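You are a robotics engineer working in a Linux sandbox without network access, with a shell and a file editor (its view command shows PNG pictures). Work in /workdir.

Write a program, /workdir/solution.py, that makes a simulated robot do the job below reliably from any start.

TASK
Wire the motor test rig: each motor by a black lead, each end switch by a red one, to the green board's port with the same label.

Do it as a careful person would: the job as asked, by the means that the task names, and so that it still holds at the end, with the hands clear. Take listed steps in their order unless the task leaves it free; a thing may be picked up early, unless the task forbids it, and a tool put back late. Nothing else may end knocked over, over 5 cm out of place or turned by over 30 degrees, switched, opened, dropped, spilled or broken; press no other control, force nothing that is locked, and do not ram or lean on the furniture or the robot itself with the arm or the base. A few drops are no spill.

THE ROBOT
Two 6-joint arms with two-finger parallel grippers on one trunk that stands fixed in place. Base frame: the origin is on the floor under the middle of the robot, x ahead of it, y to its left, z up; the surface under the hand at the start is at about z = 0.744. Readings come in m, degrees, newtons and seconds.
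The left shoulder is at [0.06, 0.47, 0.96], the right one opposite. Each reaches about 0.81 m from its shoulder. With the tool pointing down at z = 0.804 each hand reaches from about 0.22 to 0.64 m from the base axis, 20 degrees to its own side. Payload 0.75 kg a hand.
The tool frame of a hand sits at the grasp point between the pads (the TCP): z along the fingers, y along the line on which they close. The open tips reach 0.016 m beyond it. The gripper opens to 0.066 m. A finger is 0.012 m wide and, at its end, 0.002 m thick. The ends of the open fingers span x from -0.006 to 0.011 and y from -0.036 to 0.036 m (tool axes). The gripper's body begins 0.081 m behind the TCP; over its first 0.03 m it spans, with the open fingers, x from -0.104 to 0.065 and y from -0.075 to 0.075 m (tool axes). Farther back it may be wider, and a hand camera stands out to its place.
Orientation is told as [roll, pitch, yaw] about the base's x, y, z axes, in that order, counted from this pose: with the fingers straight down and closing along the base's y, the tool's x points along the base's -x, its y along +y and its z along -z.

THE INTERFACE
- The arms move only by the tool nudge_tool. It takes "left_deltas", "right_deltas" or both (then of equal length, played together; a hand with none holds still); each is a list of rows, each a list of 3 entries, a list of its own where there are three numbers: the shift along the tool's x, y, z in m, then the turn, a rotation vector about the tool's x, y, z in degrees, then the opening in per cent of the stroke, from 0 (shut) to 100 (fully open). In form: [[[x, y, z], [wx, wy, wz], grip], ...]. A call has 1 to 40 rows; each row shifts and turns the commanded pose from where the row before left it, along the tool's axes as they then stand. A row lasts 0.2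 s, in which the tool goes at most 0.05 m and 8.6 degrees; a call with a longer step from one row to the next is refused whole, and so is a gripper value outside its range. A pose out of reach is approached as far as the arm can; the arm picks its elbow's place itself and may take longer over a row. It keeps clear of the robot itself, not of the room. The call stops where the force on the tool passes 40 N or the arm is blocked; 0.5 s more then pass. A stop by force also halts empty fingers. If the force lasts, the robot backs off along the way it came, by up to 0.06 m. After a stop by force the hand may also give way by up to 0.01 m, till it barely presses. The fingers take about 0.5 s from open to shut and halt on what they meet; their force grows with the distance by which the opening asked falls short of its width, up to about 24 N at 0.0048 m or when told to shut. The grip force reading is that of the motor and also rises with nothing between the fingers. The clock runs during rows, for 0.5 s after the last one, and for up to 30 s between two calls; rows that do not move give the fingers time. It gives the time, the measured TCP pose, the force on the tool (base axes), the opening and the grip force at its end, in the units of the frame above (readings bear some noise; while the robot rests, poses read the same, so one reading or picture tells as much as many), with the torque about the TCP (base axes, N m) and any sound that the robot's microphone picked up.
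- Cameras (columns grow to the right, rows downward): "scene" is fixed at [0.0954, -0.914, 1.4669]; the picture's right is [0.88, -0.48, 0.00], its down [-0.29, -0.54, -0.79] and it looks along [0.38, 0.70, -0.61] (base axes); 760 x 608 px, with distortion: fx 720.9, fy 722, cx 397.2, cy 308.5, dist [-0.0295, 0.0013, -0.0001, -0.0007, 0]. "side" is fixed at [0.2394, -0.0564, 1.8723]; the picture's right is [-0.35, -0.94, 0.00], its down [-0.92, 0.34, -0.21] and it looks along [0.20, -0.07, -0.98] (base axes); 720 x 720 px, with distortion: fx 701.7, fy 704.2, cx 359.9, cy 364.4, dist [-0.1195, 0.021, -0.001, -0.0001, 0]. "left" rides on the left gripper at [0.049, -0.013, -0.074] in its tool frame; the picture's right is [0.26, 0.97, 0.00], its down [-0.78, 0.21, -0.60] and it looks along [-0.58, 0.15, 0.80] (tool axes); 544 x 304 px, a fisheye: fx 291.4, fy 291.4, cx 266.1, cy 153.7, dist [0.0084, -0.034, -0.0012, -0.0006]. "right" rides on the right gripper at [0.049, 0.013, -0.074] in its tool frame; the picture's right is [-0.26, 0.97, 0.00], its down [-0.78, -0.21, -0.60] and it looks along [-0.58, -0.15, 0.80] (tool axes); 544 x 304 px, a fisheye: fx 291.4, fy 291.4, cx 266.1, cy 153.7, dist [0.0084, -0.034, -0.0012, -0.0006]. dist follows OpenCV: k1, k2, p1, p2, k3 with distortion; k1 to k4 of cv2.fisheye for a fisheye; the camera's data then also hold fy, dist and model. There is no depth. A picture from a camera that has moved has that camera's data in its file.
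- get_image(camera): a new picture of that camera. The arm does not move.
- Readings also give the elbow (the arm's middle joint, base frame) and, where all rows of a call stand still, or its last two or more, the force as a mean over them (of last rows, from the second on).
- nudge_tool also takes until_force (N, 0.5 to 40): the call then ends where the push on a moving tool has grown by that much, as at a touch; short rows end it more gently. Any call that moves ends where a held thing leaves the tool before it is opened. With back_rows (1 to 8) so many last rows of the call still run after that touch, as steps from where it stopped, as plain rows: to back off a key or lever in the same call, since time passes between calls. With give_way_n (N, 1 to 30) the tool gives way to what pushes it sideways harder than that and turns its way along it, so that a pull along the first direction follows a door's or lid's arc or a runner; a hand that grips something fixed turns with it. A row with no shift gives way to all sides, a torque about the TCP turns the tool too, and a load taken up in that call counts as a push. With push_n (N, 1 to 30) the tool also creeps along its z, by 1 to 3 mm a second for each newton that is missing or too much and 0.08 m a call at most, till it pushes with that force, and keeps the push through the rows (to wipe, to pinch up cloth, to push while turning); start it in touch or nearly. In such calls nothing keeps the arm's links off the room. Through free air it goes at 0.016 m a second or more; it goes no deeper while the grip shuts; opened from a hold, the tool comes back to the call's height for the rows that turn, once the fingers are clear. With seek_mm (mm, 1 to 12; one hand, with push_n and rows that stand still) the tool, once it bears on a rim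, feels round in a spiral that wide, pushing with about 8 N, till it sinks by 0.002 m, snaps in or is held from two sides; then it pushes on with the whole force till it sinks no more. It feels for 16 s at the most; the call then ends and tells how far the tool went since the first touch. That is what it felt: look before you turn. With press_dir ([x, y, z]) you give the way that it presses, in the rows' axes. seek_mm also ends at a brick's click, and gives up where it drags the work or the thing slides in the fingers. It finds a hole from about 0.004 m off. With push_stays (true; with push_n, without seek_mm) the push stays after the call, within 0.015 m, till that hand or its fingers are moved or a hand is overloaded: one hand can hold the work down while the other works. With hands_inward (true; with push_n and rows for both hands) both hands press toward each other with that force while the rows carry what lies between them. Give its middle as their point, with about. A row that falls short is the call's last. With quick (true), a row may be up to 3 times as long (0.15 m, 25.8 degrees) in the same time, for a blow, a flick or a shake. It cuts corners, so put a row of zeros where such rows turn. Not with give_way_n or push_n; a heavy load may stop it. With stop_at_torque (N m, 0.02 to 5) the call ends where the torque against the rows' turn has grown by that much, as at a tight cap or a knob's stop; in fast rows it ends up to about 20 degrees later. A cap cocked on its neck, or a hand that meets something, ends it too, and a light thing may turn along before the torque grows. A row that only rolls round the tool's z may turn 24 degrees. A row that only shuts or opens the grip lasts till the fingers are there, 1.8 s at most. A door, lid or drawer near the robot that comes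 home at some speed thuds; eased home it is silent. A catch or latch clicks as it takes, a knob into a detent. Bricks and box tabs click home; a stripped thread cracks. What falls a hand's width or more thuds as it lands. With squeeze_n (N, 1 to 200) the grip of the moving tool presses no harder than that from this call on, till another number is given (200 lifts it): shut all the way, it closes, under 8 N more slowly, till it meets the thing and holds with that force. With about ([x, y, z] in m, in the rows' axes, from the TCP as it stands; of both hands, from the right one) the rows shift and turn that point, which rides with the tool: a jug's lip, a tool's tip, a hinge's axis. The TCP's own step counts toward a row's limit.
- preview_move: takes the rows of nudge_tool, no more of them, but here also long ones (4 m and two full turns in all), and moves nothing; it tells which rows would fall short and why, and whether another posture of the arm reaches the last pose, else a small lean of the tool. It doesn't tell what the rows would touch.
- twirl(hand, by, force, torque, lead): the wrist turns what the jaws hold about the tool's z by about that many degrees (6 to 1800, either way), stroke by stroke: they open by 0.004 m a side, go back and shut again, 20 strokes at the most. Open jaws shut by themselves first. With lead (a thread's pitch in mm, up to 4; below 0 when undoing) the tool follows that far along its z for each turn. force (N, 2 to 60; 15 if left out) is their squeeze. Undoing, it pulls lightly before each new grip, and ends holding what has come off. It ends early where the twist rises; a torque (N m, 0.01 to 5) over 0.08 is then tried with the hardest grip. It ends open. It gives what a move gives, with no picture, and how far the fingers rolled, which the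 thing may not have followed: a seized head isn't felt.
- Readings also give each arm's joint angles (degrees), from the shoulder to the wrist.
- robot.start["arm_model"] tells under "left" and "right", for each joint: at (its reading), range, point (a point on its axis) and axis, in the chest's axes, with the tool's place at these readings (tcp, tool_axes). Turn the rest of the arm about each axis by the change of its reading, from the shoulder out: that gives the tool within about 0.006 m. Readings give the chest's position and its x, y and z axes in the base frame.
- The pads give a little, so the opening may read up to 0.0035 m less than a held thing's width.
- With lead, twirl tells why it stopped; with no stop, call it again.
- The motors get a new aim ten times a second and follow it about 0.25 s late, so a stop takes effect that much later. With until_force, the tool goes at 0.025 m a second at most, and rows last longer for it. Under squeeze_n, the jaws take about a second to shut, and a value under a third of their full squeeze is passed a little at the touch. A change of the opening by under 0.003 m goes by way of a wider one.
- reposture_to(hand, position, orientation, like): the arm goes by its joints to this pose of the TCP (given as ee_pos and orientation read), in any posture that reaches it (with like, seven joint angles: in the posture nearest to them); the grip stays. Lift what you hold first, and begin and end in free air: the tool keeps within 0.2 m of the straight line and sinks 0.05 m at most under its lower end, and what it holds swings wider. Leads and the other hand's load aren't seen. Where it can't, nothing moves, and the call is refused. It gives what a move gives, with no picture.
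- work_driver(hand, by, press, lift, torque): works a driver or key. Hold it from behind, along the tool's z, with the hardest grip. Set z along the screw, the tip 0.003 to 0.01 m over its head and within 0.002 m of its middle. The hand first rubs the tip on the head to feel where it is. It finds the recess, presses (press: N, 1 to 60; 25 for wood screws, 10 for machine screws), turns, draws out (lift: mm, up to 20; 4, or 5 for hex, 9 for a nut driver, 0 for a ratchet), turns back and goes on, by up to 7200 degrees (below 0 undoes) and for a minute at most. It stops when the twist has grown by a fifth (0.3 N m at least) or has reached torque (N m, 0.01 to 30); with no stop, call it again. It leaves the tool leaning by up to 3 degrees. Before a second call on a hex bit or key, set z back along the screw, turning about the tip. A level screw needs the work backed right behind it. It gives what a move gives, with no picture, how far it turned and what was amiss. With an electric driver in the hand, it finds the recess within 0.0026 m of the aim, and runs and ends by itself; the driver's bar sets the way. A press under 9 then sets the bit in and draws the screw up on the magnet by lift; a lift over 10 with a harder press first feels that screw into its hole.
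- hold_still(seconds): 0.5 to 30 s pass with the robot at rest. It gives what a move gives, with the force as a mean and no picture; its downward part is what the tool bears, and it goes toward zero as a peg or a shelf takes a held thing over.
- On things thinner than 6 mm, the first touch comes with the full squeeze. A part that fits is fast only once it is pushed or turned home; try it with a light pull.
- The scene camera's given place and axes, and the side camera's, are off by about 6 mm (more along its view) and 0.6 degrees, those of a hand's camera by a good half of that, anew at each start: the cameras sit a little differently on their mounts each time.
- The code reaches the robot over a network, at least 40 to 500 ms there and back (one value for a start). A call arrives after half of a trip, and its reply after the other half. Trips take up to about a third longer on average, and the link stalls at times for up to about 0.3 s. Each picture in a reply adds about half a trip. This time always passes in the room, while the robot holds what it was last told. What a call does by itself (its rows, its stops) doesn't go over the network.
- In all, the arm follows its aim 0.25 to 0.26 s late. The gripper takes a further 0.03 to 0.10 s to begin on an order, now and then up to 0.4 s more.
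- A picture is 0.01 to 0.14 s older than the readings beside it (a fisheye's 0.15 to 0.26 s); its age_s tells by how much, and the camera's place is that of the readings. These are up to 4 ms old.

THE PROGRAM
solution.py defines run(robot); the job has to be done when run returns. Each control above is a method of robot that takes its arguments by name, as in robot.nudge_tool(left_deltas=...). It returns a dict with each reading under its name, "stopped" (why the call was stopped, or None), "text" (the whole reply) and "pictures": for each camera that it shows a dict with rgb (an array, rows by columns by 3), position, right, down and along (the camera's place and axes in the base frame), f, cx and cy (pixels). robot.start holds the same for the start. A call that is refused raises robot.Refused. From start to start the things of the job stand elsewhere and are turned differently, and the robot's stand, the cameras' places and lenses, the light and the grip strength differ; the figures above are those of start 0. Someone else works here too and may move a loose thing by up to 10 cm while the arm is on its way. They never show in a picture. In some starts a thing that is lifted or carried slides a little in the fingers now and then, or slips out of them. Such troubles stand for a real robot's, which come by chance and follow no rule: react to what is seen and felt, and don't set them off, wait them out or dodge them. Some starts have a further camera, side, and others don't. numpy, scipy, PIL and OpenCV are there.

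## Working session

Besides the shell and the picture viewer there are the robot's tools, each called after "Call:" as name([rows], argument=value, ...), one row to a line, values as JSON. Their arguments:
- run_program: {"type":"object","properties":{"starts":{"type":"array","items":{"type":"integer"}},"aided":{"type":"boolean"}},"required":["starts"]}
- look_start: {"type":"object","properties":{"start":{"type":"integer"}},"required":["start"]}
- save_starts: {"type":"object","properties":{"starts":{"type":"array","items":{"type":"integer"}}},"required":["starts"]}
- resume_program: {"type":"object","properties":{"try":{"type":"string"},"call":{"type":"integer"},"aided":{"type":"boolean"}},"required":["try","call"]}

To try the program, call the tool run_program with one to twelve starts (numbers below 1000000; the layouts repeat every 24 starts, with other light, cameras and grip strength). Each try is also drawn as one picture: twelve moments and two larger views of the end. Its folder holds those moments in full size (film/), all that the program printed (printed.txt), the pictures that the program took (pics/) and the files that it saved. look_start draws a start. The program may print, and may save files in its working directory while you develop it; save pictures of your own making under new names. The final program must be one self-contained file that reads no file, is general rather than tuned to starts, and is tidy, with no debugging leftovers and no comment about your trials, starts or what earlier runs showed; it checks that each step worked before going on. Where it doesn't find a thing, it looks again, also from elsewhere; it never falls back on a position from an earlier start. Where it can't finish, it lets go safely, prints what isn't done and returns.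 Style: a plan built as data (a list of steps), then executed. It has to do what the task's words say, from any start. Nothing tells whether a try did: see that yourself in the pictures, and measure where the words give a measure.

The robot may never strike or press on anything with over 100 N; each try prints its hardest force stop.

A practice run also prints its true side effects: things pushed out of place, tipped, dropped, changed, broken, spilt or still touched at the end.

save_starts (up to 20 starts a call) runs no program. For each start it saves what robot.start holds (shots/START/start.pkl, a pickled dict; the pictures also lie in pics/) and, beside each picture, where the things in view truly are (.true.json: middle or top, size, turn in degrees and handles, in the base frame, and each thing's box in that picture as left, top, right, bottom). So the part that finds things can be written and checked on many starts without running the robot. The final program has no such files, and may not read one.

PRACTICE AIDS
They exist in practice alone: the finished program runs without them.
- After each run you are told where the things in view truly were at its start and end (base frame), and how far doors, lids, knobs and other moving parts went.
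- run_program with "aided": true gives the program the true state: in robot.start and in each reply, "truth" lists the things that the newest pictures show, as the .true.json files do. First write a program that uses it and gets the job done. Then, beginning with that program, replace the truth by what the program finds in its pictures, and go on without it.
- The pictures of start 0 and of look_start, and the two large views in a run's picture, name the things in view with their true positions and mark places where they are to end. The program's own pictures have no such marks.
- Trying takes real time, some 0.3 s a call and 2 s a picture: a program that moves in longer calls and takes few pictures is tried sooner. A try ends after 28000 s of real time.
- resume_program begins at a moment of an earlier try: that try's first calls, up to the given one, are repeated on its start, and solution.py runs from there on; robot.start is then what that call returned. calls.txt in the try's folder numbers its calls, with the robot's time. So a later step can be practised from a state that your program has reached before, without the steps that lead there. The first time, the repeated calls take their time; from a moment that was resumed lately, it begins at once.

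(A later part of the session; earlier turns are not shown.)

```bash
cd /workdir; cat parts/p4*.py parts/p5*.py parts/p6*.py
```

```text
# ---------------------------------------------------------------- finding things
def plane_grid(x0, x1, y0, y1, z, step):
    x, y = np.meshgrid(np.arange(x0, x1, step), np.arange(y0, y1, step), indexing="ij")
    return np.stack([x, y, np.full_like(x, z)], -1)


def locate_rig(views):
    """Seeks a wooden plank with a green middle on the table; gives x, y, yaw and a score."""
    step, half = 0.004, np.array([0.2, 0.4])
    grid = plane_grid(-0.05, 0.9, -1.1, 1.1, TABLE_Z + 0.012, step)
    maps, weight = np.zeros(grid.shape[:2] + (2,), np.float32), np.ones(grid.shape[:2], np.float32)
    for view in views:
        u = view.project(grid)
        r, g, b = np.moveaxis(view.sample(u), -1, 0)
        total = r + g + b + 10
        wood = np.clip(((r - b) / total - 0.13) / 0.05, -1, 1)
        green = np.clip(((g - np.maximum(r, b)) / total - 0.05) / 0.04, -1, 1)
        seen = view.shows(u) & ((total > 170) | (green > 0.5))
        maps += np.stack([wood, green], -1) * seen[..., None]
        weight += seen
    maps /= weight[..., None]
    best = (0, 0, 0, -1)
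    for yaw in np.arange(-30, 30.1, 1.5):
        x, y, _ = np.moveaxis(np.abs(plane_grid(-half[0], half[0], -half[1], half[1], 0, step) @ about(2, yaw)), -1, 0)
        within = lambda a, b: ((x < a) & (y < b)).astype(np.float32)
        board, plank = within(0.067, 0.095), within(0.08, 0.33)
        template = np.stack([2 * plank - within(0.11, 0.36) - 2 * board, 2 * board - within(0.09, 0.125)], -1)
        scores = cv2.matchTemplate(maps, template, cv2.TM_CCORR) / np.abs(template).sum()
        i, j = np.unravel_index(scores.argmax(), scores.shape)
        if scores[i, j] > best[3]:
            best = (*(grid[i, j, :2] + half), yaw, scores[i, j])
    return best


def label_hue(views, rig, label):
    """The hue of a label, as a point on the unit circle."""
    x, y, z, a, b = label
    points, total = plane_grid(x - 0.35 * a, x + 0.35 * a, y - 0.42 * b, y + 0.42 * b, z, 0.001).reshape(-1, 3), 0
    for view in views:
        u = view.project(rig(points))
        colours = view.sample(u)[view.shows(u) & unhidden(points + 0.001 * UP, rig.inv(view.pose.p))]
        total += np.sum(colours @ np.exp(2j * np.pi * np.arange(3) / 3))
    return total / (abs(total) + 1e-9)


def match_labels(views, rig):
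    """The pairs of a part's port and the board's port whose labels agree; None where they aren't made out."""
    hues, links = np.array([label_hue(views, rig, label) for label in LABELS]), []
    for wide in (False, True):
        ports = np.flatnonzero(WIDE == wide).tolist()
        board, parts = ports[:len(ports) // 2], ports[len(ports) // 2:]
        order = min(itertools.permutations(board), key=lambda order: np.abs(hues[parts] - hues[list(order)]).sum())
        links += zip(parts, order)
    return links if all(abs(hues[a]) > 0.5 and abs(hues[a] - hues[b]) < 0.4 for a, b in links) else None



def slot_lightness(view, rig, port):
    """How light a port's slot looks beside its rim, about 1 with a plug in it; None where the view doesn't tell."""
    half = 0.0057 if WIDE[port] else 0.0037
    slot = rig(PORTS[port] + plane_grid(-0.002, 0.0021, -half, half, 0, 0.001).reshape(-1, 3))
    rim = rig(PORTS[port] + [(x, y, 0) for x in (-0.0065, 0.0065) for y in np.linspace(-0.006, 0.006, 7)])
    if angle(view.pose.p - slot[0], UP) > 39 or not view.shows(view.project(np.vstack([slot, rim]))).all():
        return None
    slot, rim = (np.percentile(view.sample(view.project(points)).min(-1), (25, 75)) for points in (slot, rim))
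    return slot[1] / rim[1] if rim[0] > 0.7 * rim[1] or slot[1] > 0.8 * rim[1] else None


def find_wall(views, rig):
    """How far beyond the rig's middle the table ends at the wall."""
    grid = plane_grid(0.12, 0.5, -0.45, 0.45, 0, 0.002)[:, ::5]
    steps = []
    for view in views:
        u = view.project(rig(grid))
        colour = np.where(view.shows(u)[..., None], np.log(view.sample(u) + 10), np.nan)
        hue = colour - colour.mean(-1, keepdims=True)
        steps.append(hue[6:] - hue[:-6])
    steps = np.concatenate(steps, 1)
    seen = np.isfinite(steps[..., 0])
    size = np.array([np.linalg.norm(np.median(s[ok], 0)) if ok.sum() > 20 else 0 for s, ok in zip(steps, seen)])
    size = np.convolve(size, np.ones(5) / 5, "same")
    return float(grid[size.argmax() + 3, 0, 0])


def cover_rig(view, rig, filled):
    """Marks where the picture shows the rig's parts and the plugs that are in their ports."""
    cover = np.zeros(view.blocked.shape, np.uint8)
    for x, y, z, a, b in list(SOLIDS[2:]) + [(*PORTS[i, :2], PORTS[i, 2] + BODY, 0.013, 0.019) for i in filled]:
        corners = [(x + i * a / 2, y + j * b / 2, h) for i in (-1, 1) for j in (-1, 1) for h in (PLANK_Z, z)]
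        cv2.fillConvexPoly(cover, cv2.convexHull(np.round(view.project(rig(corners))).astype(np.int32)), 1)
    return cv2.dilate(cover, np.ones((3, 3))).astype(np.float32)


class Plug:
    """A loose plug, with its lead's line and the plug at the other end where these are known."""
    def __init__(self, pose, shape, score=0.0):
        self.pose, self.shape, self.score, self.wide = pose, shape, score, shape.wide
        self.mate, self.lead, self.buried = None, np.zeros((0, 3)), 0.0

    @property
    def middle(self):
        return self.pose([0, 0, -BODY / 2])

    @property
    def root(self):
        return self.pose([0, 0, -BODY])


def finely(line, step=0.001):
    """Points at even steps along a line."""
    run = np.r_[0, np.cumsum(np.linalg.norm(np.diff(line, axis=0), axis=1))]
    return np.column_stack([np.interp(np.arange(0, run[-1], step), run, axis) for axis in line.T])


def break_in(view, lead, point):
    """How much a lead's look changes near a point: little where it lies on top, much where it is crossed."""
    line = finely(lead, 0.0005) * [1, 1, 0] + point[2] * UP
    at = np.linalg.norm(line - point, axis=1).argmin()
    part = np.arange(max(at - 56, 3), min(at + 57, len(line) - 3))
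    s = (part - at) / 56
    smooth = np.polynomial.polynomial.polyval(s, np.polynomial.polynomial.polyfit(s, line[part], 2)).T
    sideways, offsets = cross(unit(np.gradient(smooth, axis=0)), UP), np.arange(-40, 41) * 0.00025
    u = view.project(smooth[:, None] + offsets[:, None] * sideways[:, None])
    strip, shown = np.log(view.sample(u) + 10), view.shows(u[:, 40])
    if shown.mean() < 0.7:
        return np.nan
    band = np.clip((np.abs(np.arange(-11, 12)) - 7.0) / 1.5, -0.6, 1)
    likeness = cv2.filter2D(strip[..., 1], -1, (band - band.mean())[None])
    bends = np.array(list(itertools.product(range(-12, 13), range(-12, 13, 2), range(-8, 9, 2))))
    courses = np.round(40 + bends @ [s ** 0, s, s * s]).astype(int)
    rows = np.arange(len(s))
    course = courses[(likeness[rows, courses].mean(1) - 0.002 * np.abs(bends).sum(1)).argmax()]
    colour = cv2.blur(cv2.blur(strip, (5, 1))[rows, course], (1, 3))[shown]
    change = (colour - np.median(colour[np.abs(s[shown]) > 0.4], 0))[np.abs(s[shown]) < 0.5]
    return float(np.max(np.abs(change[:, 0] - change[:, 1]) + np.maximum(-change.mean(1), 0), initial=0))


class Survey:
    """The loose plugs and their leads, as some pictures of the table show them."""
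    STEP, LENGTH = 0.008, {True: 0.336, False: 0.306}

    def __init__(self, views, rig, wall, filled):
        self.views, self.rig, self.wall, self.plugs = views, rig, wall, []
        for view in views:
            view.cover = cover_rig(view, rig, filled)
            red, green = view.img[..., 0], view.img[..., 1]
            around = cv2.morphologyEx(green, cv2.MORPH_CLOSE, cv2.getStructuringElement(cv2.MORPH_ELLIPSE, (11, 11)))
            dark, ruddy = (around - green) / (around + 20), np.clip(((red - green) / (red + green + 10) - 0.1) / 0.08, 0, 1)
            view.leads = {True: dark * (1 - ruddy), False: dark * ruddy}
        points, white = self.whiteness()
        tried = np.zeros((0, 3))
        for _ in range(2):
            soft = cv2.GaussianBlur(white, (0, 0), 2.0)
            peaks = (soft > 0.13) & (soft == cv2.dilate(soft, np.ones((7, 7))))
            spots = points[peaks][np.argsort(-soft[peaks] * np.where(rig.inv(points[peaks])[:, 0] < 0.02, 0.5, 1))]
            spots = [spot for spot in spots if np.linalg.norm(tried - spot, axis=1).min(initial=1) > 0.003][:24]
            tried = np.vstack([tried] + spots)
            for plug in sorted(filter(None, map(self.plug_at, spots)), key=lambda plug: -plug.score):
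                if plug.score > 0.64 and all(np.linalg.norm(plug.middle - other.middle) > 0.0115 for other in self.plugs):
                    self.plugs.append(plug)
                    _, y, z = np.moveaxis(plug.pose.inv(points), -1, 0)
                    white[(np.abs(y) < plug.shape.width / 2 + 0.003) & (z > -BODY - 0.003) & (z < NOSE + 0.003)] = 0

    def whiteness(self):
        """A map of the table that shows where something solid is lighter than its ground."""
        grid = plane_grid(-0.14, self.wall - 0.005, -0.7, 0.7, 0.008, 0.002)
        grid[..., 2] += np.minimum(floor_height(grid), PLANK_Z)
        points, white = self.rig(grid), np.zeros(grid.shape[:2], np.float32)
        for view in self.views:
            u = view.project(points)
            shown = view.shows(u) & (np.linalg.norm(points - view.pose.p, axis=-1) < 0.6)
            if shown.any():
                light = view.sample(u).min(-1)
                ground = cv2.medianBlur(np.where(shown, light, np.median(light[shown])).astype(np.uint8), 35)
                ratio = np.clip(light / (ground + 1.0) - 1, 0, 0.6) * shown * (view.sample(u, view.cover) < 0.5)
                white = np.maximum(white, cv2.morphologyEx(ratio.astype(np.float32), cv2.MORPH_OPEN, cv2.getStructuringElement(cv2.MORPH_ELLIPSE, (5, 5))))
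        return points, white

    def lead_sign(self, points, wide):
        """From -1 where the pictures show no lead of that colour at the points to 1 where they do."""
        total, count = np.zeros(len(points)), np.zeros(len(points))
        for view in self.views:
            if view.shows(view.project(points[::max(len(points) // 60, 1)])).any():
                u, away = view.project(points), points - view.pose.p
                weight = view.shows(u) * (view.sample(u, view.cover) < 0.5) / np.einsum("ij,ij->i", away, away) ** 2
                total += weight * np.clip(view.sample(u, view.leads[wide]) / 0.2 - 1, -1, 1)
                count += weight
        return total / (count + 1)

    def best_views(self, point):
        star = np.array([(1, 0, 0), (-1, 0, 0), (0, 1, 0), (0, -1, 0), (0, 0, 0)])
        shares = [view.shows(view.project(point + 0.014 * star)).mean() - np.linalg.norm(point - view.pose.p) for view in self.views]
        return [self.views[i] for i in np.argsort(shares)[::-1][:2] if shares[i] > max(shares) - 0.15]

    def plug_at(self, spot):
        """The plug that explains a white spot best, or None."""
        views = self.best_views(spot)
        light = views[0].sample(views[0].project(spot + plane_grid(-0.002, 0.0021, -0.002, 0.0021, 0, 0.001))).min(-1)
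        if np.percentile(light, 10) < 0.65 * light.max():
            return None
        spot = np.r_[spot[:2], TABLE_Z + min(floor_height(self.rig.inv(spot)), BOARD_Z)]
        headings, guesses = np.radians(np.arange(0, 360, 10)), []
        tails = spot + 0.005 * UP - np.arange(0.015, 0.034, 0.002)[:, None] * np.array([lying(h)[:, 2] for h in headings])[:, None]
        shifts = plane_grid(-0.006, 0.0061, -0.006, 0.0061, 0, 0.0015).reshape(-1, 3)
        for wide in (True, False):
            signs = self.lead_sign(tails.reshape(-1, 3), wide).reshape(len(headings), -1).mean(1)
            leads = [i for i in np.argsort(-signs) if signs[i] > -0.6 and signs[i] >= max(signs[i - 1], signs[(i + 1) % 36])]
            for i, off, on_edge in itertools.product(leads[:4], (-0.3, 0, 0.3), {False, wide}):
                shape, R = SHAPES[wide, on_edge], lying(headings[i] + off)
                pose = Pose(R, spot + R @ [shape.thick / 2, 0, 0.008])
                scores = np.mean([edge_scores(view, shape, pose, shifts) for view in views], 0)
                guesses.append((scores.max(), shape, pose.shifted(shifts[scores.argmax()])))
        plugs = []
        for _, shape, pose in sorted(guesses, key=lambda guess: -guess[0])[:4]:
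            fit = Fit(views, shape, pose, spread([0.001, 0.002, 0.002], [10, 3, 3], pose.R), (3, 2, 2), pose([0, 0, -0.008]))
            stubs = [fit.pose([(-0.1 * s, bend * s, -BODY - s) for s in np.arange(0.004, 0.021, 0.002)]) for bend in np.arange(-0.3, 0.31, 0.1)]
            stub = self.lead_sign(np.vstack(stubs), shape.wide).reshape(len(stubs), -1).mean(1).max()
            top = np.median(views[0].sample(views[0].project(fit.pose(shape.top))), 0)
            plugs.append(Plug(fit.pose, shape, fit.score + 0.08 * stub - 0.03 * shape.on_edge - 2 * max(0.78 - top.min() / top.max(), 0)))
        return max(plugs, key=lambda plug: plug.score, default=None)

    def trace(self, plug, port=None):
        """Follows a plug's lead over its length, towards a port if one is given; gives ways and their scores."""
        length = self.LENGTH[plug.wide] - (self.STEP if port is None else 0.045)
        count = int(round(length / self.STEP))
        step, to_rig = length / count, self.rig.inv
        ways, heads, scores = to_rig(plug.root)[None, None], -(to_rig.R @ plug.pose.R[:, 2])[None], np.zeros(1)
        bends = np.array([(a, b) for a in (-0.36, -0.2, -0.08, 0, 0.08, 0.2, 0.36) for b in (-0.25, 0, 0.25)])
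        for left in step * np.arange(count)[::-1]:
            sides = unit(cross(heads, UP) + 1e-6)
            turned = unit(heads[:, None] + bends[:, :1] * sides[:, None] + bends[:, 1:] * cross(sides, heads)[:, None]).reshape(-1, 3)
            parent = np.repeat(np.arange(len(heads)), len(bends))
            last = ways[parent, -1]
            points = last + step * turned
            floor = np.minimum(floor_height(points), np.minimum(last[:, 2] + 0.002, BOARD_Z)) + LEAD_RADIUS
            points[:, 2] = np.maximum(points[:, 2], floor)
            turned = unit(points - last)
            aloft = np.minimum((points[:, 2] - floor) / 0.015, 1) * (0.5 if port is None or left > 0.22 else 0.05)
            gained = scores[parent] - aloft - 5 * np.sum((turned - heads[parent]) ** 2, 1)
            short = np.zeros(len(points))
            if port is not None:
                short = np.maximum(np.linalg.norm(points - PORTS[port] - (BODY + 0.035) * UP, axis=1) - 0.9 * left - 0.015, 0) / 0.003
            order = np.argsort(short - gained)
            _, first = np.unique(np.round(points[order] / [0.0015, 0.0015, 0.003]) @ [1, 1e3, 1e6], return_index=True)
            keep = order[first]
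            probes = self.rig(np.vstack([points[keep], (points[keep] + last[keep]) / 2]))
            gained[keep] += self.lead_sign(probes, plug.wide).reshape(2, -1).mean(0)
            keep = keep[np.argsort((short - gained)[keep])[:200]]
            ways, heads, scores = np.concatenate([ways[parent[keep]], points[keep, None]], 1), turned[keep], gained[keep]
        return self.rig(ways), heads @ self.rig.R.T, scores - short[keep]

    def pair(self, wide, port=None, bystanders=()):
        """Pairs the plugs of one kind by their leads. With a port, gives the plug that hangs on it, or None.

        A plug that lies where one of another lead lay before is believed only if its lead shows well."""
        plugs = [plug for plug in self.plugs if plug.wide == wide]
        links, alone, ways = np.full((len(plugs),) * 2, -99.0), np.zeros(len(plugs)), {}
        for i, plug in enumerate(plugs):
            lines, heads, scores = self.trace(plug)
            alone[i], plug.lead = max(scores.max() / 2 - 6, 0), lines[scores.argmax()]
            for j, other in enumerate(plugs):
                miss = other.pose.inv(lines[:, -1]) + [0, 0, BODY + self.STEP]
                closed = scores - np.linalg.norm(miss / [0.004, 0.002, 0.003], axis=1) - 10 * (1 - heads @ other.pose.R[:, 2])
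                links[i, j], ways[i, j] = closed.max(), lines[closed.argmax()]
        both = 0.75 * np.maximum(links, links.T) + 0.25 * np.minimum(links, links.T)

        @functools.cache
        def match(rest):
            if not rest:
                return 0.0, []
            i, options = rest[0], []
            for j in rest:
                score, pairs = match(tuple(k for k in rest if k not in (i, j)))
                options.append((score + alone[i], pairs) if i == j else (score + both[i, j], pairs + [(i, j)]))
            return max(options)

        everyone, ranked = list(range(len(plugs))), []
        for i, plug in enumerate(plugs if port is not None else ()):
            if np.linalg.norm(plug.root - self.rig(PORTS[port])) < self.LENGTH[wide] + 0.02:
                lines, _, scores = self.trace(plug, port)
                doubt = 12 * any(np.linalg.norm(plug.middle - spot) < 0.008 for spot in bystanders)
                own = max(scores.max() / 2, alone[i]) - doubt
                ranked.append((own + match(tuple(k for k in everyone if k != i))[0] - match(tuple(everyone))[0], i, lines[scores.argmax()]))
        self.ranked = [(score, plugs[i]) for score, i, _ in sorted(ranked, key=lambda entry: -entry[0])]
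        score, found, line = max(ranked, key=lambda entry: entry[0], default=(-99, None, None))
        if score > -7:
            plugs[found].lead = line
            everyone.remove(found)
        for pair in match(tuple(everyone))[1]:
            for i, j in (pair, pair[::-1]):
                plugs[i].mate, plugs[i].lead = plugs[j], ways[i, j] if links[i, j] >= links[j, i] else ways[j, i][::-1]
        return plugs[found] if score > -7 else None

    def leads(self):
        """One plug of each lead."""
        return [plug for i, plug in enumerate(self.plugs) if plug.mate not in self.plugs[:i]]

    def crossings(self):
        """Where two leads meet: the point and a plug of each."""
        for a, b in itertools.combinations(self.leads(), 2):
            A, B = finely(a.lead), finely(b.lead)
            gaps = np.linalg.norm(A[:, None, :2] - B[:, :2], axis=2).min(1)
            while gaps.min() < 0.002:
                point = np.r_[A[gaps.argmin(), :2], TABLE_Z + 0.005]
                gaps[np.linalg.norm((A - point)[:, :2], axis=1) < 0.06] = 1
                yield point, a, b

    def bury(self, plug, depth):
        for end in filter(None, (plug, plug.mate)):
            end.buried += depth

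    def bury_under_plugs(self):
        """Marks the leads on which another lead's plug lies."""
        for lead, plug in itertools.product(self.leads(), self.plugs):
            if plug not in (lead, lead.mate):
                _, y, z = plug.pose.inv(finely(lead.lead)).T
                self.bury(lead, 0.4 * np.any((np.abs(y) < plug.shape.width / 2 - 0.002) & (z > -BODY) & (z < 0.003)))

    def lead_points(self, x0, x1):
        """Points on any lead, wired or loose, that lies low between these x of the rig."""
        points = self.rig(plane_grid(x0, x1, -0.33, 0.33, 0.004, 0.002).reshape(-1, 3))
        return points[np.maximum(self.lead_sign(points, True), self.lead_sign(points, False)) > 0.3]
# ---------------------------------------------------------------- room for the hands
HAND_BOXES = [(-0.104, -0.03, 0.033, -0.16, -0.081), (-0.035, 0.03, 0.075, -0.111, -0.081),
              (0.03, 0.068, 0.026, -0.111, -0.06), (-0.04, 0.04, 0.04, -0.24, -0.111)]
HAND_POINTS = np.array([(x, y, z) for x0, x1, half, z0, z1 in HAND_BOXES for z in (z0, z1)
                        for x in np.linspace(x0, x1, 5) for y in np.linspace(-half, half, int(half / 0.009) + 1)])
FINGER_POINTS = np.vstack([FINGER_PARTS[0][:4] * (1 - s) + FINGER_PARTS[0][4:] * s for s in (0, 0.05, 0.1, 0.17, 0.25, 0.35, 0.5, 0.7, 1)]
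                          + FINGER_PARTS[1:])
PLATFORM_X, PLATFORM_Z = 0.175, 0.83


def finger_points(gap):
    one = FINGER_POINTS + [0, gap / 2, 0]
    return np.vstack([one, one * [1, -1, 1]])


def spans(link, y, margin):
    """Whether the lead between these two ports passes that y of the rig."""
    ys = PORTS[list(link), 1]
    return (y > ys.min() - margin) & (y < ys.max() + margin)


class Grasp:
    """A way to take a plug. A straight one holds it fit for plugging in; any other serves to move it."""
    def __init__(self, lean, twist, roll, spare, straight, back_to_front=False):
        self.twist, self.spare, self.straight = twist, spare, straight
        self.R = lying(0).T @ about(0, roll) @ tool(twist + (0 if back_to_front else 180), lean)
        self.pinch = np.array([-0.0015, 0, -0.0158 if straight else -0.0105])
        self.cost = abs(roll) / 8 + (0.014 - spare) * 150 + (abs(lean + 28) / 8 + abs(twist) / 7 if straight else abs(lean) / 40 + abs(twist) / 20)

    def pose(self, plug):
        return plug.pose @ Pose(self.R, self.pinch - self.R @ PINCH)

    def gap(self, plug):
        return SHAPES[plug.wide, False].width + self.spare + 0.02 * abs(math.sin(math.radians(self.twist)))


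STRAIGHT_GRASPS = sorted((Grasp(lean, twist, roll, spare, True) for lean in (-34, -31, -28, -25, -22) for twist in (-10, 0, 10)
                          for roll in (-12, -6, 0, 6, 12) for spare in (0.014, 0.008)), key=lambda grasp: grasp.cost)
PLAIN_GRASPS = [Grasp(lean, twist, 0, 0.014, True) for lean, twist in ((-28, 0), (-22, 10), (-22, -10))]
MOVING_GRASPS = sorted((Grasp(lean, twist, roll, spare, False, back) for lean in (-33, -20, 0, 20, 36) for twist in (-48, -35, -20, 0, 20, 35, 48)
                        for roll in (-14, 0, 14) for spare in (0.014, 0.008) for back in (False, True)), key=lambda grasp: grasp.cost)


class Room:
    """What the hands must keep clear of: the wall, the rig with its wiring, and the loose leads."""
    CELL, CORNER = 0.002, np.array([-0.16, -0.44])

    def __init__(self, rig, wall, filled=(), arches=(), plugs=(), by_edge=np.zeros((0, 3))):
        self.rig, self.wall, self.plugs, self.by_edge = rig, wall, plugs, by_edge
        grid = plane_grid(self.CORNER[0], -self.CORNER[0], self.CORNER[1], -self.CORNER[1], 0, self.CELL)
        hard, soft = floor_height(grid).astype(np.float32), np.zeros(grid.shape[:2], np.float32)
        for port in filled:
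            x, y = np.moveaxis(np.abs(grid[..., :2] - PORTS[port, :2]), -1, 0)
            hard[(x < 0.007) & (y < 0.01)] = PORTS[port, 2] + BODY + 0.006
            soft = np.maximum(soft, ((x < 0.11) & (y < 0.14) & (grid[..., 0] > -0.07)) * np.float32(PORTS[port, 2] + 0.07))
        for link in arches:
            under = spans(link, grid[..., 1], 0.02) & (grid[..., 0] > -0.06) & (grid[..., 0] < (0.03 if WIDE[link[0]] else 0.08))
            soft = np.maximum(soft, under * np.float32(0.15 if WIDE[link[0]] else 0.115))
        grow = lambda heights, cells: cv2.dilate(heights, cv2.getStructuringElement(cv2.MORPH_ELLIPSE, (2 * cells + 1,) * 2))
        self.near, self.far = grow(hard, 1), np.maximum(grow(hard, 4), THICK)
        self.aloft = np.maximum(grow(np.maximum(hard + 0.01, soft), 9), 0.022)

    def clearance(self, points, heights):
        """The least height of the points above a map."""
        P = self.rig.inv(points)
        i, j = np.clip((P[:, :2] - self.CORNER) / self.CELL + 0.5, 0, np.array(heights.shape) - 1).astype(int).T
        return float(np.min(P[:, 2] - heights[i, j]))

    def off_wall(self, pose):
        return self.wall - self.rig.inv(pose(np.vstack([HAND_POINTS, finger_points(0.04)])))[:, 0].max()

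    def fits(self, pose):
        points = pose(HAND_POINTS)
        return (self.off_wall(pose) > 0.007 and self.clearance(points, self.far) > 0.004
                and not np.any((points[:, 0] < PLATFORM_X + 0.006) & (points[:, 2] < PLATFORM_Z + 0.006)))

    def loose_points(self, but=None):
        """Points on the tops of the loose plugs and of their leads."""
        plugs = [plug for plug in self.plugs if plug is not but]
        leads = [plug.lead for plug in plugs if but is None or plug is not but.mate]
        leads = [lead[:-1] + s * np.diff(lead, axis=0) + LEAD_RADIUS * UP for lead in leads for s in (0, 0.33, 0.67)]
        return [np.vstack([np.zeros((0, 3))] + part) for part in ([plug.pose(np.vstack([plug.shape.top, plug.shape.nose])) for plug in plugs], leads)]

    @staticmethod
    def crowding(pose, gap, loose):
        """The cost of what lies under or between the fingers."""
        cost = 0.0
        for points, price in zip(loose, (7, 4)):
            x, y, z = pose.inv(points).T
            depth = PINCH[2] - z
            outside = np.max([-depth, -0.0006 - 0.36 * depth - x, x - 0.0089 - 0.2 * depth, np.abs(y) - gap / 2 - 0.0033 - 0.43 * depth], 0)
            cost += price * np.clip(1 - outside.min(initial=1) / 0.005, 0, 1.5)
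        return cost

    def grasp_pose(self, side, plug, grasp):
        """The hand's pose for that grasp, or None where it has no room or is out of reach."""
        pose = grasp.pose(plug)
        if not within_reach(side, pose):
            return None
        lift = max(0.0005 - self.clearance(pose(finger_points(grasp.gap(plug))), self.near), 0)
        pose = pose.shifted(lift * UP)
        return pose if lift < (0.0035 if grasp.straight else 0.0055) and self.fits(pose) else None

    def best_grasp(self, sides, plug, grasps, yaw=None):
        """The cheapest of the grasps, with the hand's yaw near the given one: its cost, the side and the grasp."""
        best, loose = (np.inf, None, None), self.loose_points(plug)
        sides = [side for side in sides if np.linalg.norm(plug.middle - SHOULDERS[side]) < 0.8]
        for grasp in grasps:
            for side in sides if grasp.cost < best[0] else ():
                pose = self.grasp_pose(side, plug, grasp)
                if pose and (yaw is None or abs(yaw_of(side, pose) - yaw) < 180):
                    cost = grasp.cost + self.crowding(pose, grasp.gap(plug), loose) + 200 * max(0.015 - self.off_wall(pose), 0)
                    cost += 400 * (pose.p[2] - grasp.pose(plug).p[2]) + 30 * max(stretch(side, pose) - 0.57, 0)
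                    best = min(best, (cost, side, grasp), key=lambda option: option[0])
        return best

    def viewpoints(self, arm, point, distance):
        """Poses from which the arm's camera sees a point between its open fingers, each with its cost."""
        ray, roll = unit(np.array([-0.012, 0, 0.02]) - arm.mount.p), joints_of(arm.side, arm.read)[5]
        for yaw, lean in itertools.product(range(-180, 180, 30), (-30, -20, -10, 0, 10, 20)):
            R = tool(yaw, lean)
            pose = Pose(R, point - R @ (arm.mount.p + distance * ray))
            back = 1.2 * max(-self.clearance(pose(finger_points(STROKE)), self.aloft), 0)
            pose = pose.shifted(-back * R @ ray)
            if within_reach(arm.side, pose) and self.fits(pose) and self.off_wall(pose) > 0.02:
                yield angle(R @ ray, -UP) / 10 + abs(joints_of(arm.side, pose)[5] - roll) / 90 + back / 0.02, pose

    def way(self, arm, goal, load):
        """Poses that lead straight up, over all that stands between, and straight down to the goal."""
        start = arm.goal
        roll = abs(joints_of(arm.side, start)[5] - joints_of(arm.side, goal)[5])
        count = int(max(np.linalg.norm(goal.p - start.p) / 0.025, roll / 7.5, angle(start.R[:, 2], goal.R[:, 2]) / 7.5)) + 1
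        poses = [start] + arm.between(start, goal, count)
        points = np.vstack([HAND_POINTS, finger_points(arm.opening), load])
        for i, pose in enumerate(poses):
            margin = min(0.025, self.off_wall(start) + 0.01 * i, self.off_wall(goal) + 0.01 * (count - i))
            poses[i] = pose.shifted(self.rig.R[:, 0] * min(self.off_wall(pose) - margin, 0))
        heights = [pose.p[2] + max(-self.clearance(pose(points), self.aloft), 0) for pose in poses]
        for i, pose in enumerate(poses):
            pose = pose.shifted((max(h - 0.012 * max(abs(i - j) - 1, 0) for j, h in enumerate(heights)) - pose.p[2]) * UP)
            for _ in range(12):
                q = joints_of(arm.side, pose)
                inward = unit((SHOULDERS[arm.side] - pose.p + HAND * pose.R[:, 2]) * [1, 1, 0])
                pose = pose.shifted(max(stretch(arm.side, pose) - 0.598, 0) * inward + 0.008 * UP * (q[4] < 12 or abs(q[3]) > 75))
            poses[i] = pose
        return poses + [goal]
```

```bash
cd /workdir; cat parts/p7*.py
```

```text
# ---------------------------------------------------------------- the job
SWINGS = (13, 19, 25)  # degrees between the fingers and a plug that is held for plugging in
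EDGE_X = 0.0794        # the plank's far edge, against which plugs are set upright
NAMES = "X Y Z E".split() + ["X STOP", "Y STOP"]
NO_LOAD = np.zeros((0, 3))


class Trouble(Exception):
    """Something didn't work as it should; the job looks again and has another go."""


class Hold:
    """A plug in a hand: how it was taken, and its pose in the tool's frame."""
    def __init__(self, arm, plug, grasp):
        self.arm, self.plug, self.grasp, self.taken = arm, plug, grasp, arm.pose
        self.pose = arm.pose.inv @ plug.pose

    @property
    def swing(self):
        return math.degrees(math.atan2(self.pose.R[0, 2], self.pose.R[2, 2]))

    @property
    def load(self):
        return self.pose(self.plug.shape.points)

    @property
    def tip(self):
        return self.pose([0, 0, NOSE])


class Job:
    def __init__(self, robot):
        self.robot, self.calibration = robot, Calibration(0, 0, 0)
        self.arms = {side: Arm(robot, side, self.calibration) for side in SIDES}
        self.parked = dict.fromkeys(SIDES, False)
        self.wall, self.room, self.hold = 0.3, None, None
        self.links, self.partner, self.filled = [], {}, set()
        self.bystanders, self.shunned, self.spare_goes, self.pops = [], [], 20, 0

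    @property
    def rig(self):
        return self.calibration.rig()

    @property
    def arches(self):
        return [link for link in self.links if self.filled.issuperset(link)]

    def towards(self, port):
        """Which way along the rig a port lies from its partner: 1 or -1."""
        return np.sign(PORTS[port, 1] - PORTS[self.partner[port], 1])

    # ---- moving about
    def travel(self, arm, goal, gap=None):
        for other in self.arms.values():
            if other is not arm and not self.parked[other.side]:
                self.park(other)
        self.parked[arm.side] = False
        self.move(arm, goal, gap)

    def move(self, arm, goal, gap=None):
        arm.anchor()
        load = self.hold.load if self.hold and self.hold.arm is arm else NO_LOAD
        if not arm.go(*self.room.way(arm, goal, load), gap=gap, rest=1):
            raise Trouble(arm.reply["stopped"])

    def park(self, arm):
        self.move(arm, Pose(tool(), SHOULDERS[arm.side] * [0, 1.1, 0] + [0.28, 0, 1.05]), gap=STROKE)
        self.parked[arm.side] = True

    def station(self, side, x, y, z):
        """A pose at or behind this place of the rig's frame from which the hand's camera looks ahead and down."""
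        poses = (self.rig @ Pose(tool(0, min(130 * back - 10, 0)), [x - back, y, z]) for back in np.arange(0, 0.2, 0.01))
        return next((pose for pose in poses if within_reach(side, pose)), None)

    def pictures(self, ys, x=0.0, z=0.24):
        """Pictures from above these places along the rig, each by the nearer arm."""
        views = []
        for side in sorted(SIDES, key=lambda side: self.parked[side]):
            sign, arm = np.sign(SHOULDERS[side][1]), self.arms[side]
            for y in sorted(ys, key=lambda y: sign * y):
                pose = self.station(side, x, y, z)
                if pose and sign * self.rig([0, y, 0])[1] >= 0:
                    self.travel(arm, pose, gap=STROKE)
                    views.append(arm.look())
        return views

    def look_closely(self, point):
        options = [(cost + 2 * self.parked[side], arm, pose) for side, arm in self.arms.items()
                   for cost, pose in self.room.viewpoints(arm, point, 0.12)]
        if options:
            _, arm, pose = min(options, key=lambda option: option[0])
            self.travel(arm, pose, gap=STROKE)
            return arm.look()

    # ---- getting to know the place
    def find_rig(self):
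        pictures = self.robot.start["pictures"]
        for arm in self.arms.values():
            arm.find_mount(pictures[arm.side])
        x, y, yaw, score = locate_rig([View(picture) for picture in pictures.values()])
        self.calibration.x[:3] = x, y, yaw
        self.room = Room(self.rig, self.wall)
        for arm in self.arms.values():
            self.park(arm)

    def calibrate(self, side):
        arm, sign, seen = self.arms[side], np.sign(SHOULDERS[side][1]), 0
        for yaw, lean, x, z in ((0, 0, -0.04, 0.24), (70, -15, 0, 0.18), (-70, -15, 0, 0.18), (0, 0, -0.06, 0.2), (-40, 0, -0.04, 0.26), (40, 0, -0.04, 0.16)):
            poses = (self.rig @ Pose(tool(sign * yaw, lean), [x, sign * y, z]) for y in np.arange(0.1, 0.5, 0.01))
            self.travel(arm, next(pose for pose in poses if sign * pose.p[1] > 0.05 and within_reach(side, pose)), gap=STROKE)
            seen += arm.look().rig is not None
            if seen == 3:
                return
        raise Trouble("the %s hand's camera doesn't make out the rig" % side)

    def read_labels(self):
        views = []
        for ys in ((-0.18, 0.18), (-0.27, -0.06, 0.06, 0.27)):
            views += self.pictures(ys, x=-0.06)
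            self.links = match_labels(views, self.rig)
            if self.links:
                self.partner = {a: b for link in self.links for a, b in (link, link[::-1])}
                return
        raise Trouble("the labels aren't made out")

    def survey(self, tether):
        """Looks over the table, from more places where plugs are missing; gives the plug that hangs on the tether."""
        views = []
        for count, x, z in ((8, 0.0, 0.24), (7, 0.06, 0.2), (5, -0.08, 0.24)):
            views += self.pictures((np.arange(count) - (count - 1) / 2) * 0.135, x, z)
            self.wall = find_wall(views[:8], self.rig)
            survey = Survey(views, self.rig, self.wall, self.filled)
            plug = None if tether is None else survey.pair(WIDE[tether], tether, self.bystanders)
            for wide in {False, True} - {None if tether is None else WIDE[tether]}:
                survey.pair(wide)
            self.room = Room(self.rig, self.wall, self.filled, self.arches, survey.plugs, survey.lead_points(0.083, 0.105))
            whole = len(survey.plugs) + len(self.filled) >= len(PORTS)
            if (whole or count < 8) and (plug or tether is None):
                break
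        return survey, plug

    def sort_out(self, survey):
        """Finds which lead lies on which."""
        survey.bury_under_plugs()
        for point, a, b in survey.crossings():
            view = self.look_closely(point) or survey.best_views(point)[0]
            lower = np.nan_to_num(break_in(view, a.lead, point) - break_in(view, b.lead, point))
            survey.bury(a if lower > 0 else b, min(abs(lower) / 0.25, 1))

    # ---- choosing
    def seat(self, side, port, shape, held):
        """How a plug that is held like this is best put into the port; None where the arm can't do it."""
        yaws = (-90 * self.towards(port), 90 * self.towards(port)) if shape.on_edge else (0,)
        for tilt, yaw in itertools.product((0, -3, 3, -6, 6), yaws):
            seat = self.rig @ Pose(tool(yaw, tilt), PORTS[port])
            if all(within_reach(side, seat.shifted(h * UP) @ held.inv) for h in (0.003, 0.03)) and self.room.fits(seat @ held.inv):
                return seat
        return None

    def swing_for(self, side, port, shape):
        """The swing to aim for so that this arm reaches the port, or None."""
        held = lambda swing: Pose(about(1, swing), PINCH + about(1, swing) @ [0, 0, 0.013])
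        return next((swing for swing in SWINGS if all(self.seat(side, port, shape, held(swing + off)) for off in (-9, 7))), None)

    def pluggers(self, port, shape):
        """The arms that reach the port with such a plug."""
        return [side for side in SIDES if self.swing_for(side, port, shape)]

    def unwinding_yaw(self, plug, port):
        """The yaw from which the hand brings the plug to the port without winding the lead round the fingers."""
        tether, heading = self.partner[port], bearing(plug.pose.R[:, 2])
        chord = bearing(plug.middle - (self.rig(PORTS[tether]) if tether in self.filled else plug.lead[-1]))
        return chord + wrapped(heading - chord) - 180 * self.towards(port)

    def way_to_take(self, plug, port):
        """The cost, side and grasp for getting this plug on its way to the port."""
        cost, side, grasp = self.room.best_grasp(self.pluggers(port, plug.shape), plug, STRAIGHT_GRASPS, self.unwinding_yaw(plug, port))
        straight = (cost + 3 * self.failures(plug), side, grasp)
        if straight[0] < 5:
            return straight
        cost, side, grasp = self.room.best_grasp(SIDES, plug, MOVING_GRASPS)
        return min(straight, (cost + 6, side, grasp), key=lambda option: option[0])

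    def takes_straight(self, sides, spot, heading, shape, port):
        """Whether one of these arms could take a plug that lay like this straight to the port."""
        R = lying(math.radians(heading))
        ghost = Plug(Pose(R, spot + 0.01 * R[:, 2]), shape)
        ghost.lead = [spot - 0.3 * R[:, 2]]
        poses = ((side, self.room.grasp_pose(side, ghost, grasp)) for side in sides for grasp in PLAIN_GRASPS)
        return any(pose and abs(yaw_of(side, pose) - self.unwinding_yaw(ghost, port)) < 180 for side, pose in poses)

    def awkwardness(self, port):
        """The share of the spots within a half-wired lead's reach from which its plug can't be taken straight to this port."""
        shape, tether, towards = SHAPES[WIDE[port], False], PORTS[self.partner[port]], self.towards(port)
        sides, radius = self.pluggers(port, shape), Survey.LENGTH[WIDE[port]] - 0.06
        spots = [self.rig([x, tether[1] + towards * math.sqrt(radius ** 2 - (x - tether[0]) ** 2), THICK / 2]) for x in (0.12, 0.16)]
        return np.mean([not self.takes_straight(sides, spot, heading * towards, shape, port) for spot in spots for heading in (90, 70, 50)])

    def failures(self, plug):
        return sum(np.linalg.norm(plug.middle - spot) < 0.015 for spot in self.shunned)

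    def detour(self, leads, links):
        """How far, along the rig, these leads lie from these pairs of ports when they are shared out best."""
        ys = [self.rig.inv(lead.lead)[:, 1].mean() for lead in leads]
        ys += [np.nan] * (len(links) - len(ys))
        return min(np.nansum([abs(y - 1.6 * PORTS[list(link), 1].mean()) for y, link in zip(order, links)]) for order in itertools.permutations(ys, len(links)))

    def choose(self, survey):
        """The loose plug to begin the next lead with, and the port for it: of a lead that lies on top."""
        options, unwired = [], [link for link in self.links if not self.filled.intersection(link)]
        awkward = {port: self.awkwardness(self.partner[port]) for link in unwired for port in link}
        for plug, link in itertools.product(survey.plugs, unwired):
            if plug.wide != WIDE[link[0]]:
                continue
            leads, links = [lead for lead in survey.leads() if lead.wide == plug.wide], [other for other in unwired if WIDE[other[0]] == plug.wide]
            detour = self.detour([plug], [link]) - self.detour(leads, links)
            detour += self.detour([lead for lead in leads if lead not in (plug, plug.mate)], [other for other in links if other != link])
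            roofed = sum(1 if PORTS[port, 2] > 0.05 else 3 for other in unwired for port in other if plug.wide and spans(link, PORTS[port, 1], -0.015))
            for port in link:
                at, end = self.rig(PORTS[port] * [1, 1, 0]), plug.lead[-1]
                dragged = np.linalg.norm((end - at)[:2]) - Survey.LENGTH[plug.wide] + 0.045
                cost = 20 * plug.buried + 10 * (plug.mate is None) + roofed + detour / 0.04 + 3 * self.failures(plug) + 25 * awkward[port] ** 2
                cost += max(dragged, -dragged - 0.06, 0) / 0.04 + np.linalg.norm(plug.middle - at) / 0.1
                cost += 40 * (unit(plug.middle - end)[1] * self.towards(port) < -0.3)
                options.append((cost, plug, port, unit((at - end) * [1, 1, 0]) * max(dragged, 0)))
        best = (np.inf, None, None)
        for cost, plug, port, drag in sorted(options, key=lambda option: option[0]):
            if cost > best[0]:
                break
            cost += self.way_to_take(plug, port)[0]
            if plug.mate and cost < best[0]:
                lay, plug.mate.pose = plug.mate.pose, plug.mate.pose.shifted(drag)
                cost += 0.7 * min(self.way_to_take(plug.mate, self.partner[port])[0], 20)
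                plug.mate.pose = lay
            best = min(best, (cost, plug, port), key=lambda option: option[0])
        if best[1] is None:
            raise Trouble("no lead can be taken")
        return best[1:]

    # ---- handling a plug
    def look_at_lying(self, arm, plug, within):
        fit = plug_at_rest(arm.look(), plug.shape, plug.pose, within)
        if fit.score > 0.5:
            plug.pose, plug.shape = fit.pose, fit.model
        return fit.score > 0.5

    def pick(self, plug, port):
        """Takes the plug after two closer looks."""
        for _ in range(3):
            _, side, first = self.way_to_take(plug, port)
            if first is None:
                raise Trouble("the plug can't be reached")
            arm = self.arms[side]
            self.travel(arm, first.pose(plug).shifted(0.06 * UP), gap=0.045)
            if not self.look_at_lying(arm, plug, 0.009) and not self.failures(plug):
                raise Trouble("the plug isn't where it was seen")
            alike = [other for other in (STRAIGHT_GRASPS if first.straight else MOVING_GRASPS) if np.linalg.norm(rotvec(other.R.T @ first.R)) < 0.35]
            grasp = self.room.best_grasp([side], plug, alike, yaw_of(side, arm.pose))[2]
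            if grasp:
                break
        else:
            raise Trouble("there is no room to take the plug")
        goal = self.room.grasp_pose(side, plug, grasp)
        arm.settle(goal.shifted(0.02 * UP), tries=1)
        self.look_at_lying(arm, plug, 0.003)
        arm.grip = 100 * grasp.gap(plug) / STROKE
        if not arm.settle(self.room.grasp_pose(side, plug, grasp) or goal):
            raise Trouble(arm.reply["stopped"])
        arm.go(gap=0, rest=4)
        self.hold = Hold(arm, plug, grasp)
        if not arm.shift(0.02 * UP, 0.025 * UP, step=0.015, rest=1) or arm.opening < 0.007:
            raise Trouble("the fingers hold no plug")

    def look_at_held(self, slide, swing, doubt=0.0):
        """Finds how the held plug sits in the fingers; with doubt, it must fit that much better than as it was thought to sit."""
        hold, arm, plug = self.hold, self.hold.arm, self.hold.plug
        plug.shape = min((SHAPES[plug.wide, on_edge] for on_edge in (False, True)), key=lambda shape: abs(arm.opening + 0.001 - shape.width))
        if abs(arm.opening + 0.001 - plug.shape.width) > 0.0014:
            raise Trouble("the fingers don't hold the plug by its sides")
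        view, guess = arm.look(), Pose(about(1, hold.swing), hold.pose.p * [1, 0, 1])
        fit = plug_in_hand(view, plug.shape, guess, slide, swing)
        if fit.score < 0.5:
            fit = max(fit, plug_in_hand(view, plug.shape, guess, 0.008, 24), key=lambda other: other.score - 0.06 * (other is not fit))
        if fit.score < 0.35:
            raise Trouble("the held plug isn't made out")
        if fit.score > doubt + edge_scores(view, plug.shape, view.tool @ hold.pose, np.zeros((1, 3)))[0] or not doubt:
            hold.pose = view.tool.inv @ fit.pose
        x, _, z = hold.pose.inv(PINCH)
        if not (-0.022 < z < -0.007 and abs(x) < plug.shape.thick / 2 + 0.002):
            raise Trouble("the plug sits badly in the fingers")

    def pivot_pose(self, port):
        """Where the held plug's nose is best set down beside the plank's far edge: the hand's lean and the y."""
        arm, plug, tether, options = self.hold.arm, self.hold.plug, self.partner[port], []
        plugs, leads = self.rig.inv(self.room.loose_points(plug)[0]), self.rig.inv(self.room.by_edge)
        leads = leads[np.linalg.norm(self.room.by_edge[:, None] - finely(plug.lead[:20], 0.004), axis=2).min(1) > 0.006]
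        here = self.rig.inv(arm.pose.p)[1]
        for lean, y in itertools.product((20, 16, 12), np.arange(-0.31, 0.311, 0.01)):
            R = self.rig.R @ tool(0, lean)
            first, last = Pose(R, self.rig([EDGE_X + 0.007, y, 0.006]) - R @ self.hold.tip), Pose(R, self.rig([EDGE_X - 0.003, y, 0.019]) - R @ PINCH)
            if within_reach(arm.side, first) and within_reach(arm.side, last) and self.room.fits(last):
                cost = (20 - lean) / 8 + abs(y - here) / 0.15 + abs(y - PORTS[port, 1]) / 0.1
                cost += 20 * np.any((np.abs(plugs[:, 1] - y) < 0.025) & (np.abs(plugs[:, 0] - 0.088) < 0.022))
                cost += min(np.sum((np.abs(leads[:, 1] - y) < 0.02) * np.where(leads[:, 0] < 0.096, 1, 0.3)) / 4, 4)
                cost += sum(abs(y - PORTS[other, 1]) < 0.035 for other in self.filled)
                if tether in self.filled:
                    slack = Survey.LENGTH[plug.wide] - np.linalg.norm(PORTS[tether, :2] - [0.11, y])
                    cost += max(0.09 - slack, 0) / 0.005 + max(0.14 - self.towards(port) * (y - PORTS[tether, 1]), 0) / 0.02
                options.append((cost, lean, y))
        if not options:
            raise Trouble("there is no place to set the plug upright")
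        return min(options)[1:]

    def set_upright(self, port):
        """Swings the plug between the eased fingers, its nose against the plank's edge."""
        hold, arm = self.hold, self.hold.arm
        (lean, y), wanted = self.pivot_pose(port), self.swing_for(arm.side, port, hold.plug.shape) or SWINGS[0]
        R, ahead, edge_x = self.rig.R @ tool(0, lean), self.rig.R[:, 0], EDGE_X + hold.plug.shape.nose_size[0] / 2
        spot = np.array([edge_x + 0.004, y, 0.0035 + hold.plug.shape.nose_size[0] / 2])
        pinch = lambda: self.rig.inv(arm.pose(PINCH))[0]
        self.travel(arm, Pose(R, self.rig(spot) + 0.025 * UP - R @ hold.tip))
        self.look_at_held(0.002, 4)
        arm.settle(Pose(R, self.rig(spot) - R @ hold.tip), tries=2)
        arm.go(rest=8, push_n=2, press_dir=(-UP @ arm.aim.R).tolist())
        arm.shift(-ahead * np.clip(self.rig.inv(arm.pose(hold.tip))[0] - edge_x + 0.004, 0.004, 0.014), step=0.003, rest=1)
        arm.go(squeeze_n=5, rest=2)
        end, radius = edge_x - 0.002 + (wanted - lean) * 0.000385, 0.0235
        xs = np.linspace(pinch(), min(end + 0.004, pinch()), 6)
        rise = np.sqrt(radius ** 2 - np.minimum(xs - edge_x, 0.021) ** 2) + np.minimum((xs[0] - xs) / 2, 0.003)
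        arm.shift(*(ahead * np.diff(xs)[:, None] + UP * np.diff(rise)[:, None]), step=0.002, rest=1)
        for _ in range(3):
            if pinch() > end + 0.0008:
                arm.shift(ahead * (end - pinch()), step=0.002, rest=1)
        swing = wanted + (pinch() - end) / 0.000385
        arm.go(squeeze_n=200, rest=3)
        arm.shift(0.008 * ahead + 0.004 * UP, 0.015 * (UP + ahead), 0.02 * UP, step=0.02, rest=1)
        hold.pose = hold.pose.turned(about(1, swing - hold.swing), PINCH - [0, 0, 0.005]).shifted([0, 0, -0.001])
        self.look_at_held(0.0048, 12)

    def plug_in(self, port, seat):
        """Comes down on the near side of the wiring, sweeps leads off the port and pushes the plug till it snaps."""
        hold, arm, ahead = self.hold, self.hold.arm, self.rig.R[:, 0]
        upright = self.rig.inv @ seat
        over = lambda height, x=0.0: (self.rig @ upright).shifted((NOSE + height) * UP + x * ahead) @ hold.pose.inv
        roofed = PORTS[port, 0] < 0 and any(spans(link, PORTS[port, 1], 0.06) for link in self.arches)
        self.travel(arm, over(0.05, -0.045) if roofed else over(0.025, -0.02))
        for attempt, (height, sweep) in enumerate(((0.005, (-0.02, 0)), (0.003, (-0.02, -0.005, 0.012)), (0.003, (0.015, 0, -0.012)), (0.006, (0,)))):
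            if attempt:
                arm.settle(over(0.025, -0.025), tries=1)
            self.look_at_held(0.0012, 4, doubt=0 if attempt else 0.12)
            for x in sweep:
                arm.settle(over(height, x), tries=1)
            arm.look()
            arm.settle(over(0.003), within=0.001, tries=3, point=hold.tip)
            snaps = arm.heard.count("snap")
            arm.go(rest=5, push_n=14, seek_mm=4, press_dir=(-UP @ arm.aim.R).tolist())
            if arm.heard.count("snap") > snaps:
                break
            arm.shift(0.03 * UP, step=0.01, rest=1)
            arm.anchor()
        else:
            raise Trouble("the plug doesn't snap into the port")
        self.filled.add(port)
        self.room = Room(self.rig, self.wall, self.filled, self.arches)
        self.let_go(hold.plug.shape.width + 0.01, -arm.pose.R[:, 2])
        arm.shift(0.015 * UP + (-0.025 if PORTS[port, 0] < 0 else 0.025) * ahead, step=0.02)

    def let_go(self, gap, away):
        arm, self.hold = self.hold.arm, None
        arm.go(gap=gap, rest=3, squeeze_n=200)
        arm.shift(0.02 * away, 0.03 * away, step=0.015, rest=1)

    def set_down(self, port):
        """Lays the held plug on a free spot from which it can be taken straight to the port."""
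        hold, arm, plug, tether = self.hold, self.hold.arm, self.hold.plug, self.partner[port]
        heading = bearing(plug.pose.R[:, 2]) + hold.grasp.twist
        loose, was, sides = self.room.loose_points(plug), self.rig.inv(plug.middle), self.pluggers(port, plug.shape)
        spots = [(np.hypot(x - was[0], y - was[1]) / 0.08 + abs(spin) / 25 + max((was[:2] - (x, y)) @ plug.pose.R[:2, 2], 0) / 0.04, x, y, spin)
                 for x in np.arange(0.125, self.wall - 0.095, 0.02) for y in was[1] + np.arange(-0.3, 0.31, 0.025) for spin in range(-80, 81, 20)]
        best = (np.inf, None)
        for cost, x, y, spin in sorted(spots):
            if cost > best[0]:
                break
            spot, R = self.rig([x, y, plug.shape.thick / 2]), about(2, spin) @ hold.taken.R
            for points, price, near in zip(loose, (8, 3), (0.04, 0.028)):
                cost += price * (np.linalg.norm(points - spot, axis=1).min(initial=1) < near)
            cost += 3 * any(np.linalg.norm(spot - other) < 0.03 for other in self.shunned)
            if tether in self.filled:
                cost += max(np.linalg.norm(PORTS[tether, :2] - [x, y]) - Survey.LENGTH[plug.wide] + 0.04, 0) / 0.004
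            goal = Pose(R, spot - R @ PINCH)
            goal = goal.shifted((TABLE_Z + 0.0015 - goal(np.vstack([hold.load, finger_points(0.03)]))[:, 2].min()) * UP)
            if cost > best[0] or abs(y) > 0.5 or not within_reach(arm.side, goal) or not self.room.fits(goal):
                continue
            missed = sum(not self.takes_straight(sides, spot, heading + spin + off, plug.shape, port) for off in (-17, 0, 17))
            cost += missed * (4 + 8 * abs(y - PORTS[port, 1]) + abs(wrapped(heading + spin - 90 * self.towards(port))) / 60)
            best = min(best, (cost, goal), key=lambda option: option[0])
        goal = best[1] or hold.taken.shifted(0.01 * UP)
        try:
            self.travel(arm, goal.shifted(0.02 * UP))
            arm.settle(goal, tries=2)
        finally:
            self.let_go(0.036, UP)

    def carry_home(self, port):
        """Sets the held plug upright and plugs it in."""
        hold = self.hold
        self.look_at_held(0.0036, 8)
        for _ in range(3):
            self.set_upright(port)
            seat = hold.swing < 33 and self.seat(hold.arm.side, port, hold.plug.shape, hold.pose)
            if seat:
                return self.plug_in(port, seat)
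        raise Trouble("the plug doesn't swing upright")

    def advance(self):
        """One go at the wiring: a plug is plugged in, or laid where it can be taken better."""
        tether = next((port for port in sorted(self.filled) if self.partner[port] not in self.filled), None)
        survey, plug = self.survey(tether)
        if tether is None:
            self.sort_out(survey)
            plug, port = self.choose(survey)
        elif plug is None:
            raise Trouble("the lead's other plug isn't found")
        else:
            port = self.partner[tether]
        self.bystanders = [other.middle for other in survey.plugs if other not in (plug, plug.mate)]
        try:
            self.pick(plug, port)
            if self.hold.grasp.straight:
                self.carry_home(port)
        except Trouble:
            self.shunned.append(plug.middle)
            raise
        finally:
            if self.hold and self.hold.arm.opening > 0.002:
                self.set_down(port)
            elif self.hold:
                self.let_go(0.036, UP)

    def wire_lead(self, number):
        """Goes on till so many leads are plugged in at both ends."""
        while len(self.filled) < 2 * number or self.half_wired():
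            before = len(self.filled)
            try:
                self.advance()
            except Trouble as trouble:
                print("Another go is needed:", trouble)
            if any("pop" in arm.heard for arm in self.arms.values()):
                self.check_ports()
            self.spare_goes -= len(self.filled) <= before
            if self.spare_goes < 0:
                raise Trouble("too many goes have failed")

    def half_wired(self):
        return any(self.partner[port] not in self.filled for port in self.filled)

    def check_ports(self):
        """Looks which ports have a plug in them."""
        for arm in self.arms.values():
            arm.heard = ""
        signs = {port: [] for port in self.filled}
        for ys in ((-0.25, -0.13, -0.04, 0.04, 0.13, 0.25), (-0.29, -0.2, -0.09, 0, 0.09, 0.2, 0.29)):
            for view in self.pictures(ys, x=-0.04, z=0.19):
                for port, seen in signs.items():
                    lightness = slot_lightness(view, self.rig, port)
                    seen += [] if lightness is None else [lightness]
            if all(signs.values()):
                break
        self.filled = {port for port, seen in signs.items() if not seen or np.mean(seen) > 0.55}

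    def clear_hands(self):
        for arm in self.arms.values():
            self.park(arm)


PLAN = ([("find_rig",), ("calibrate", "left"), ("calibrate", "right"), ("read_labels",)]
        + [("wire_lead", number) for number in range(1, 7)] + [("check_ports",), ("clear_hands",)])
```

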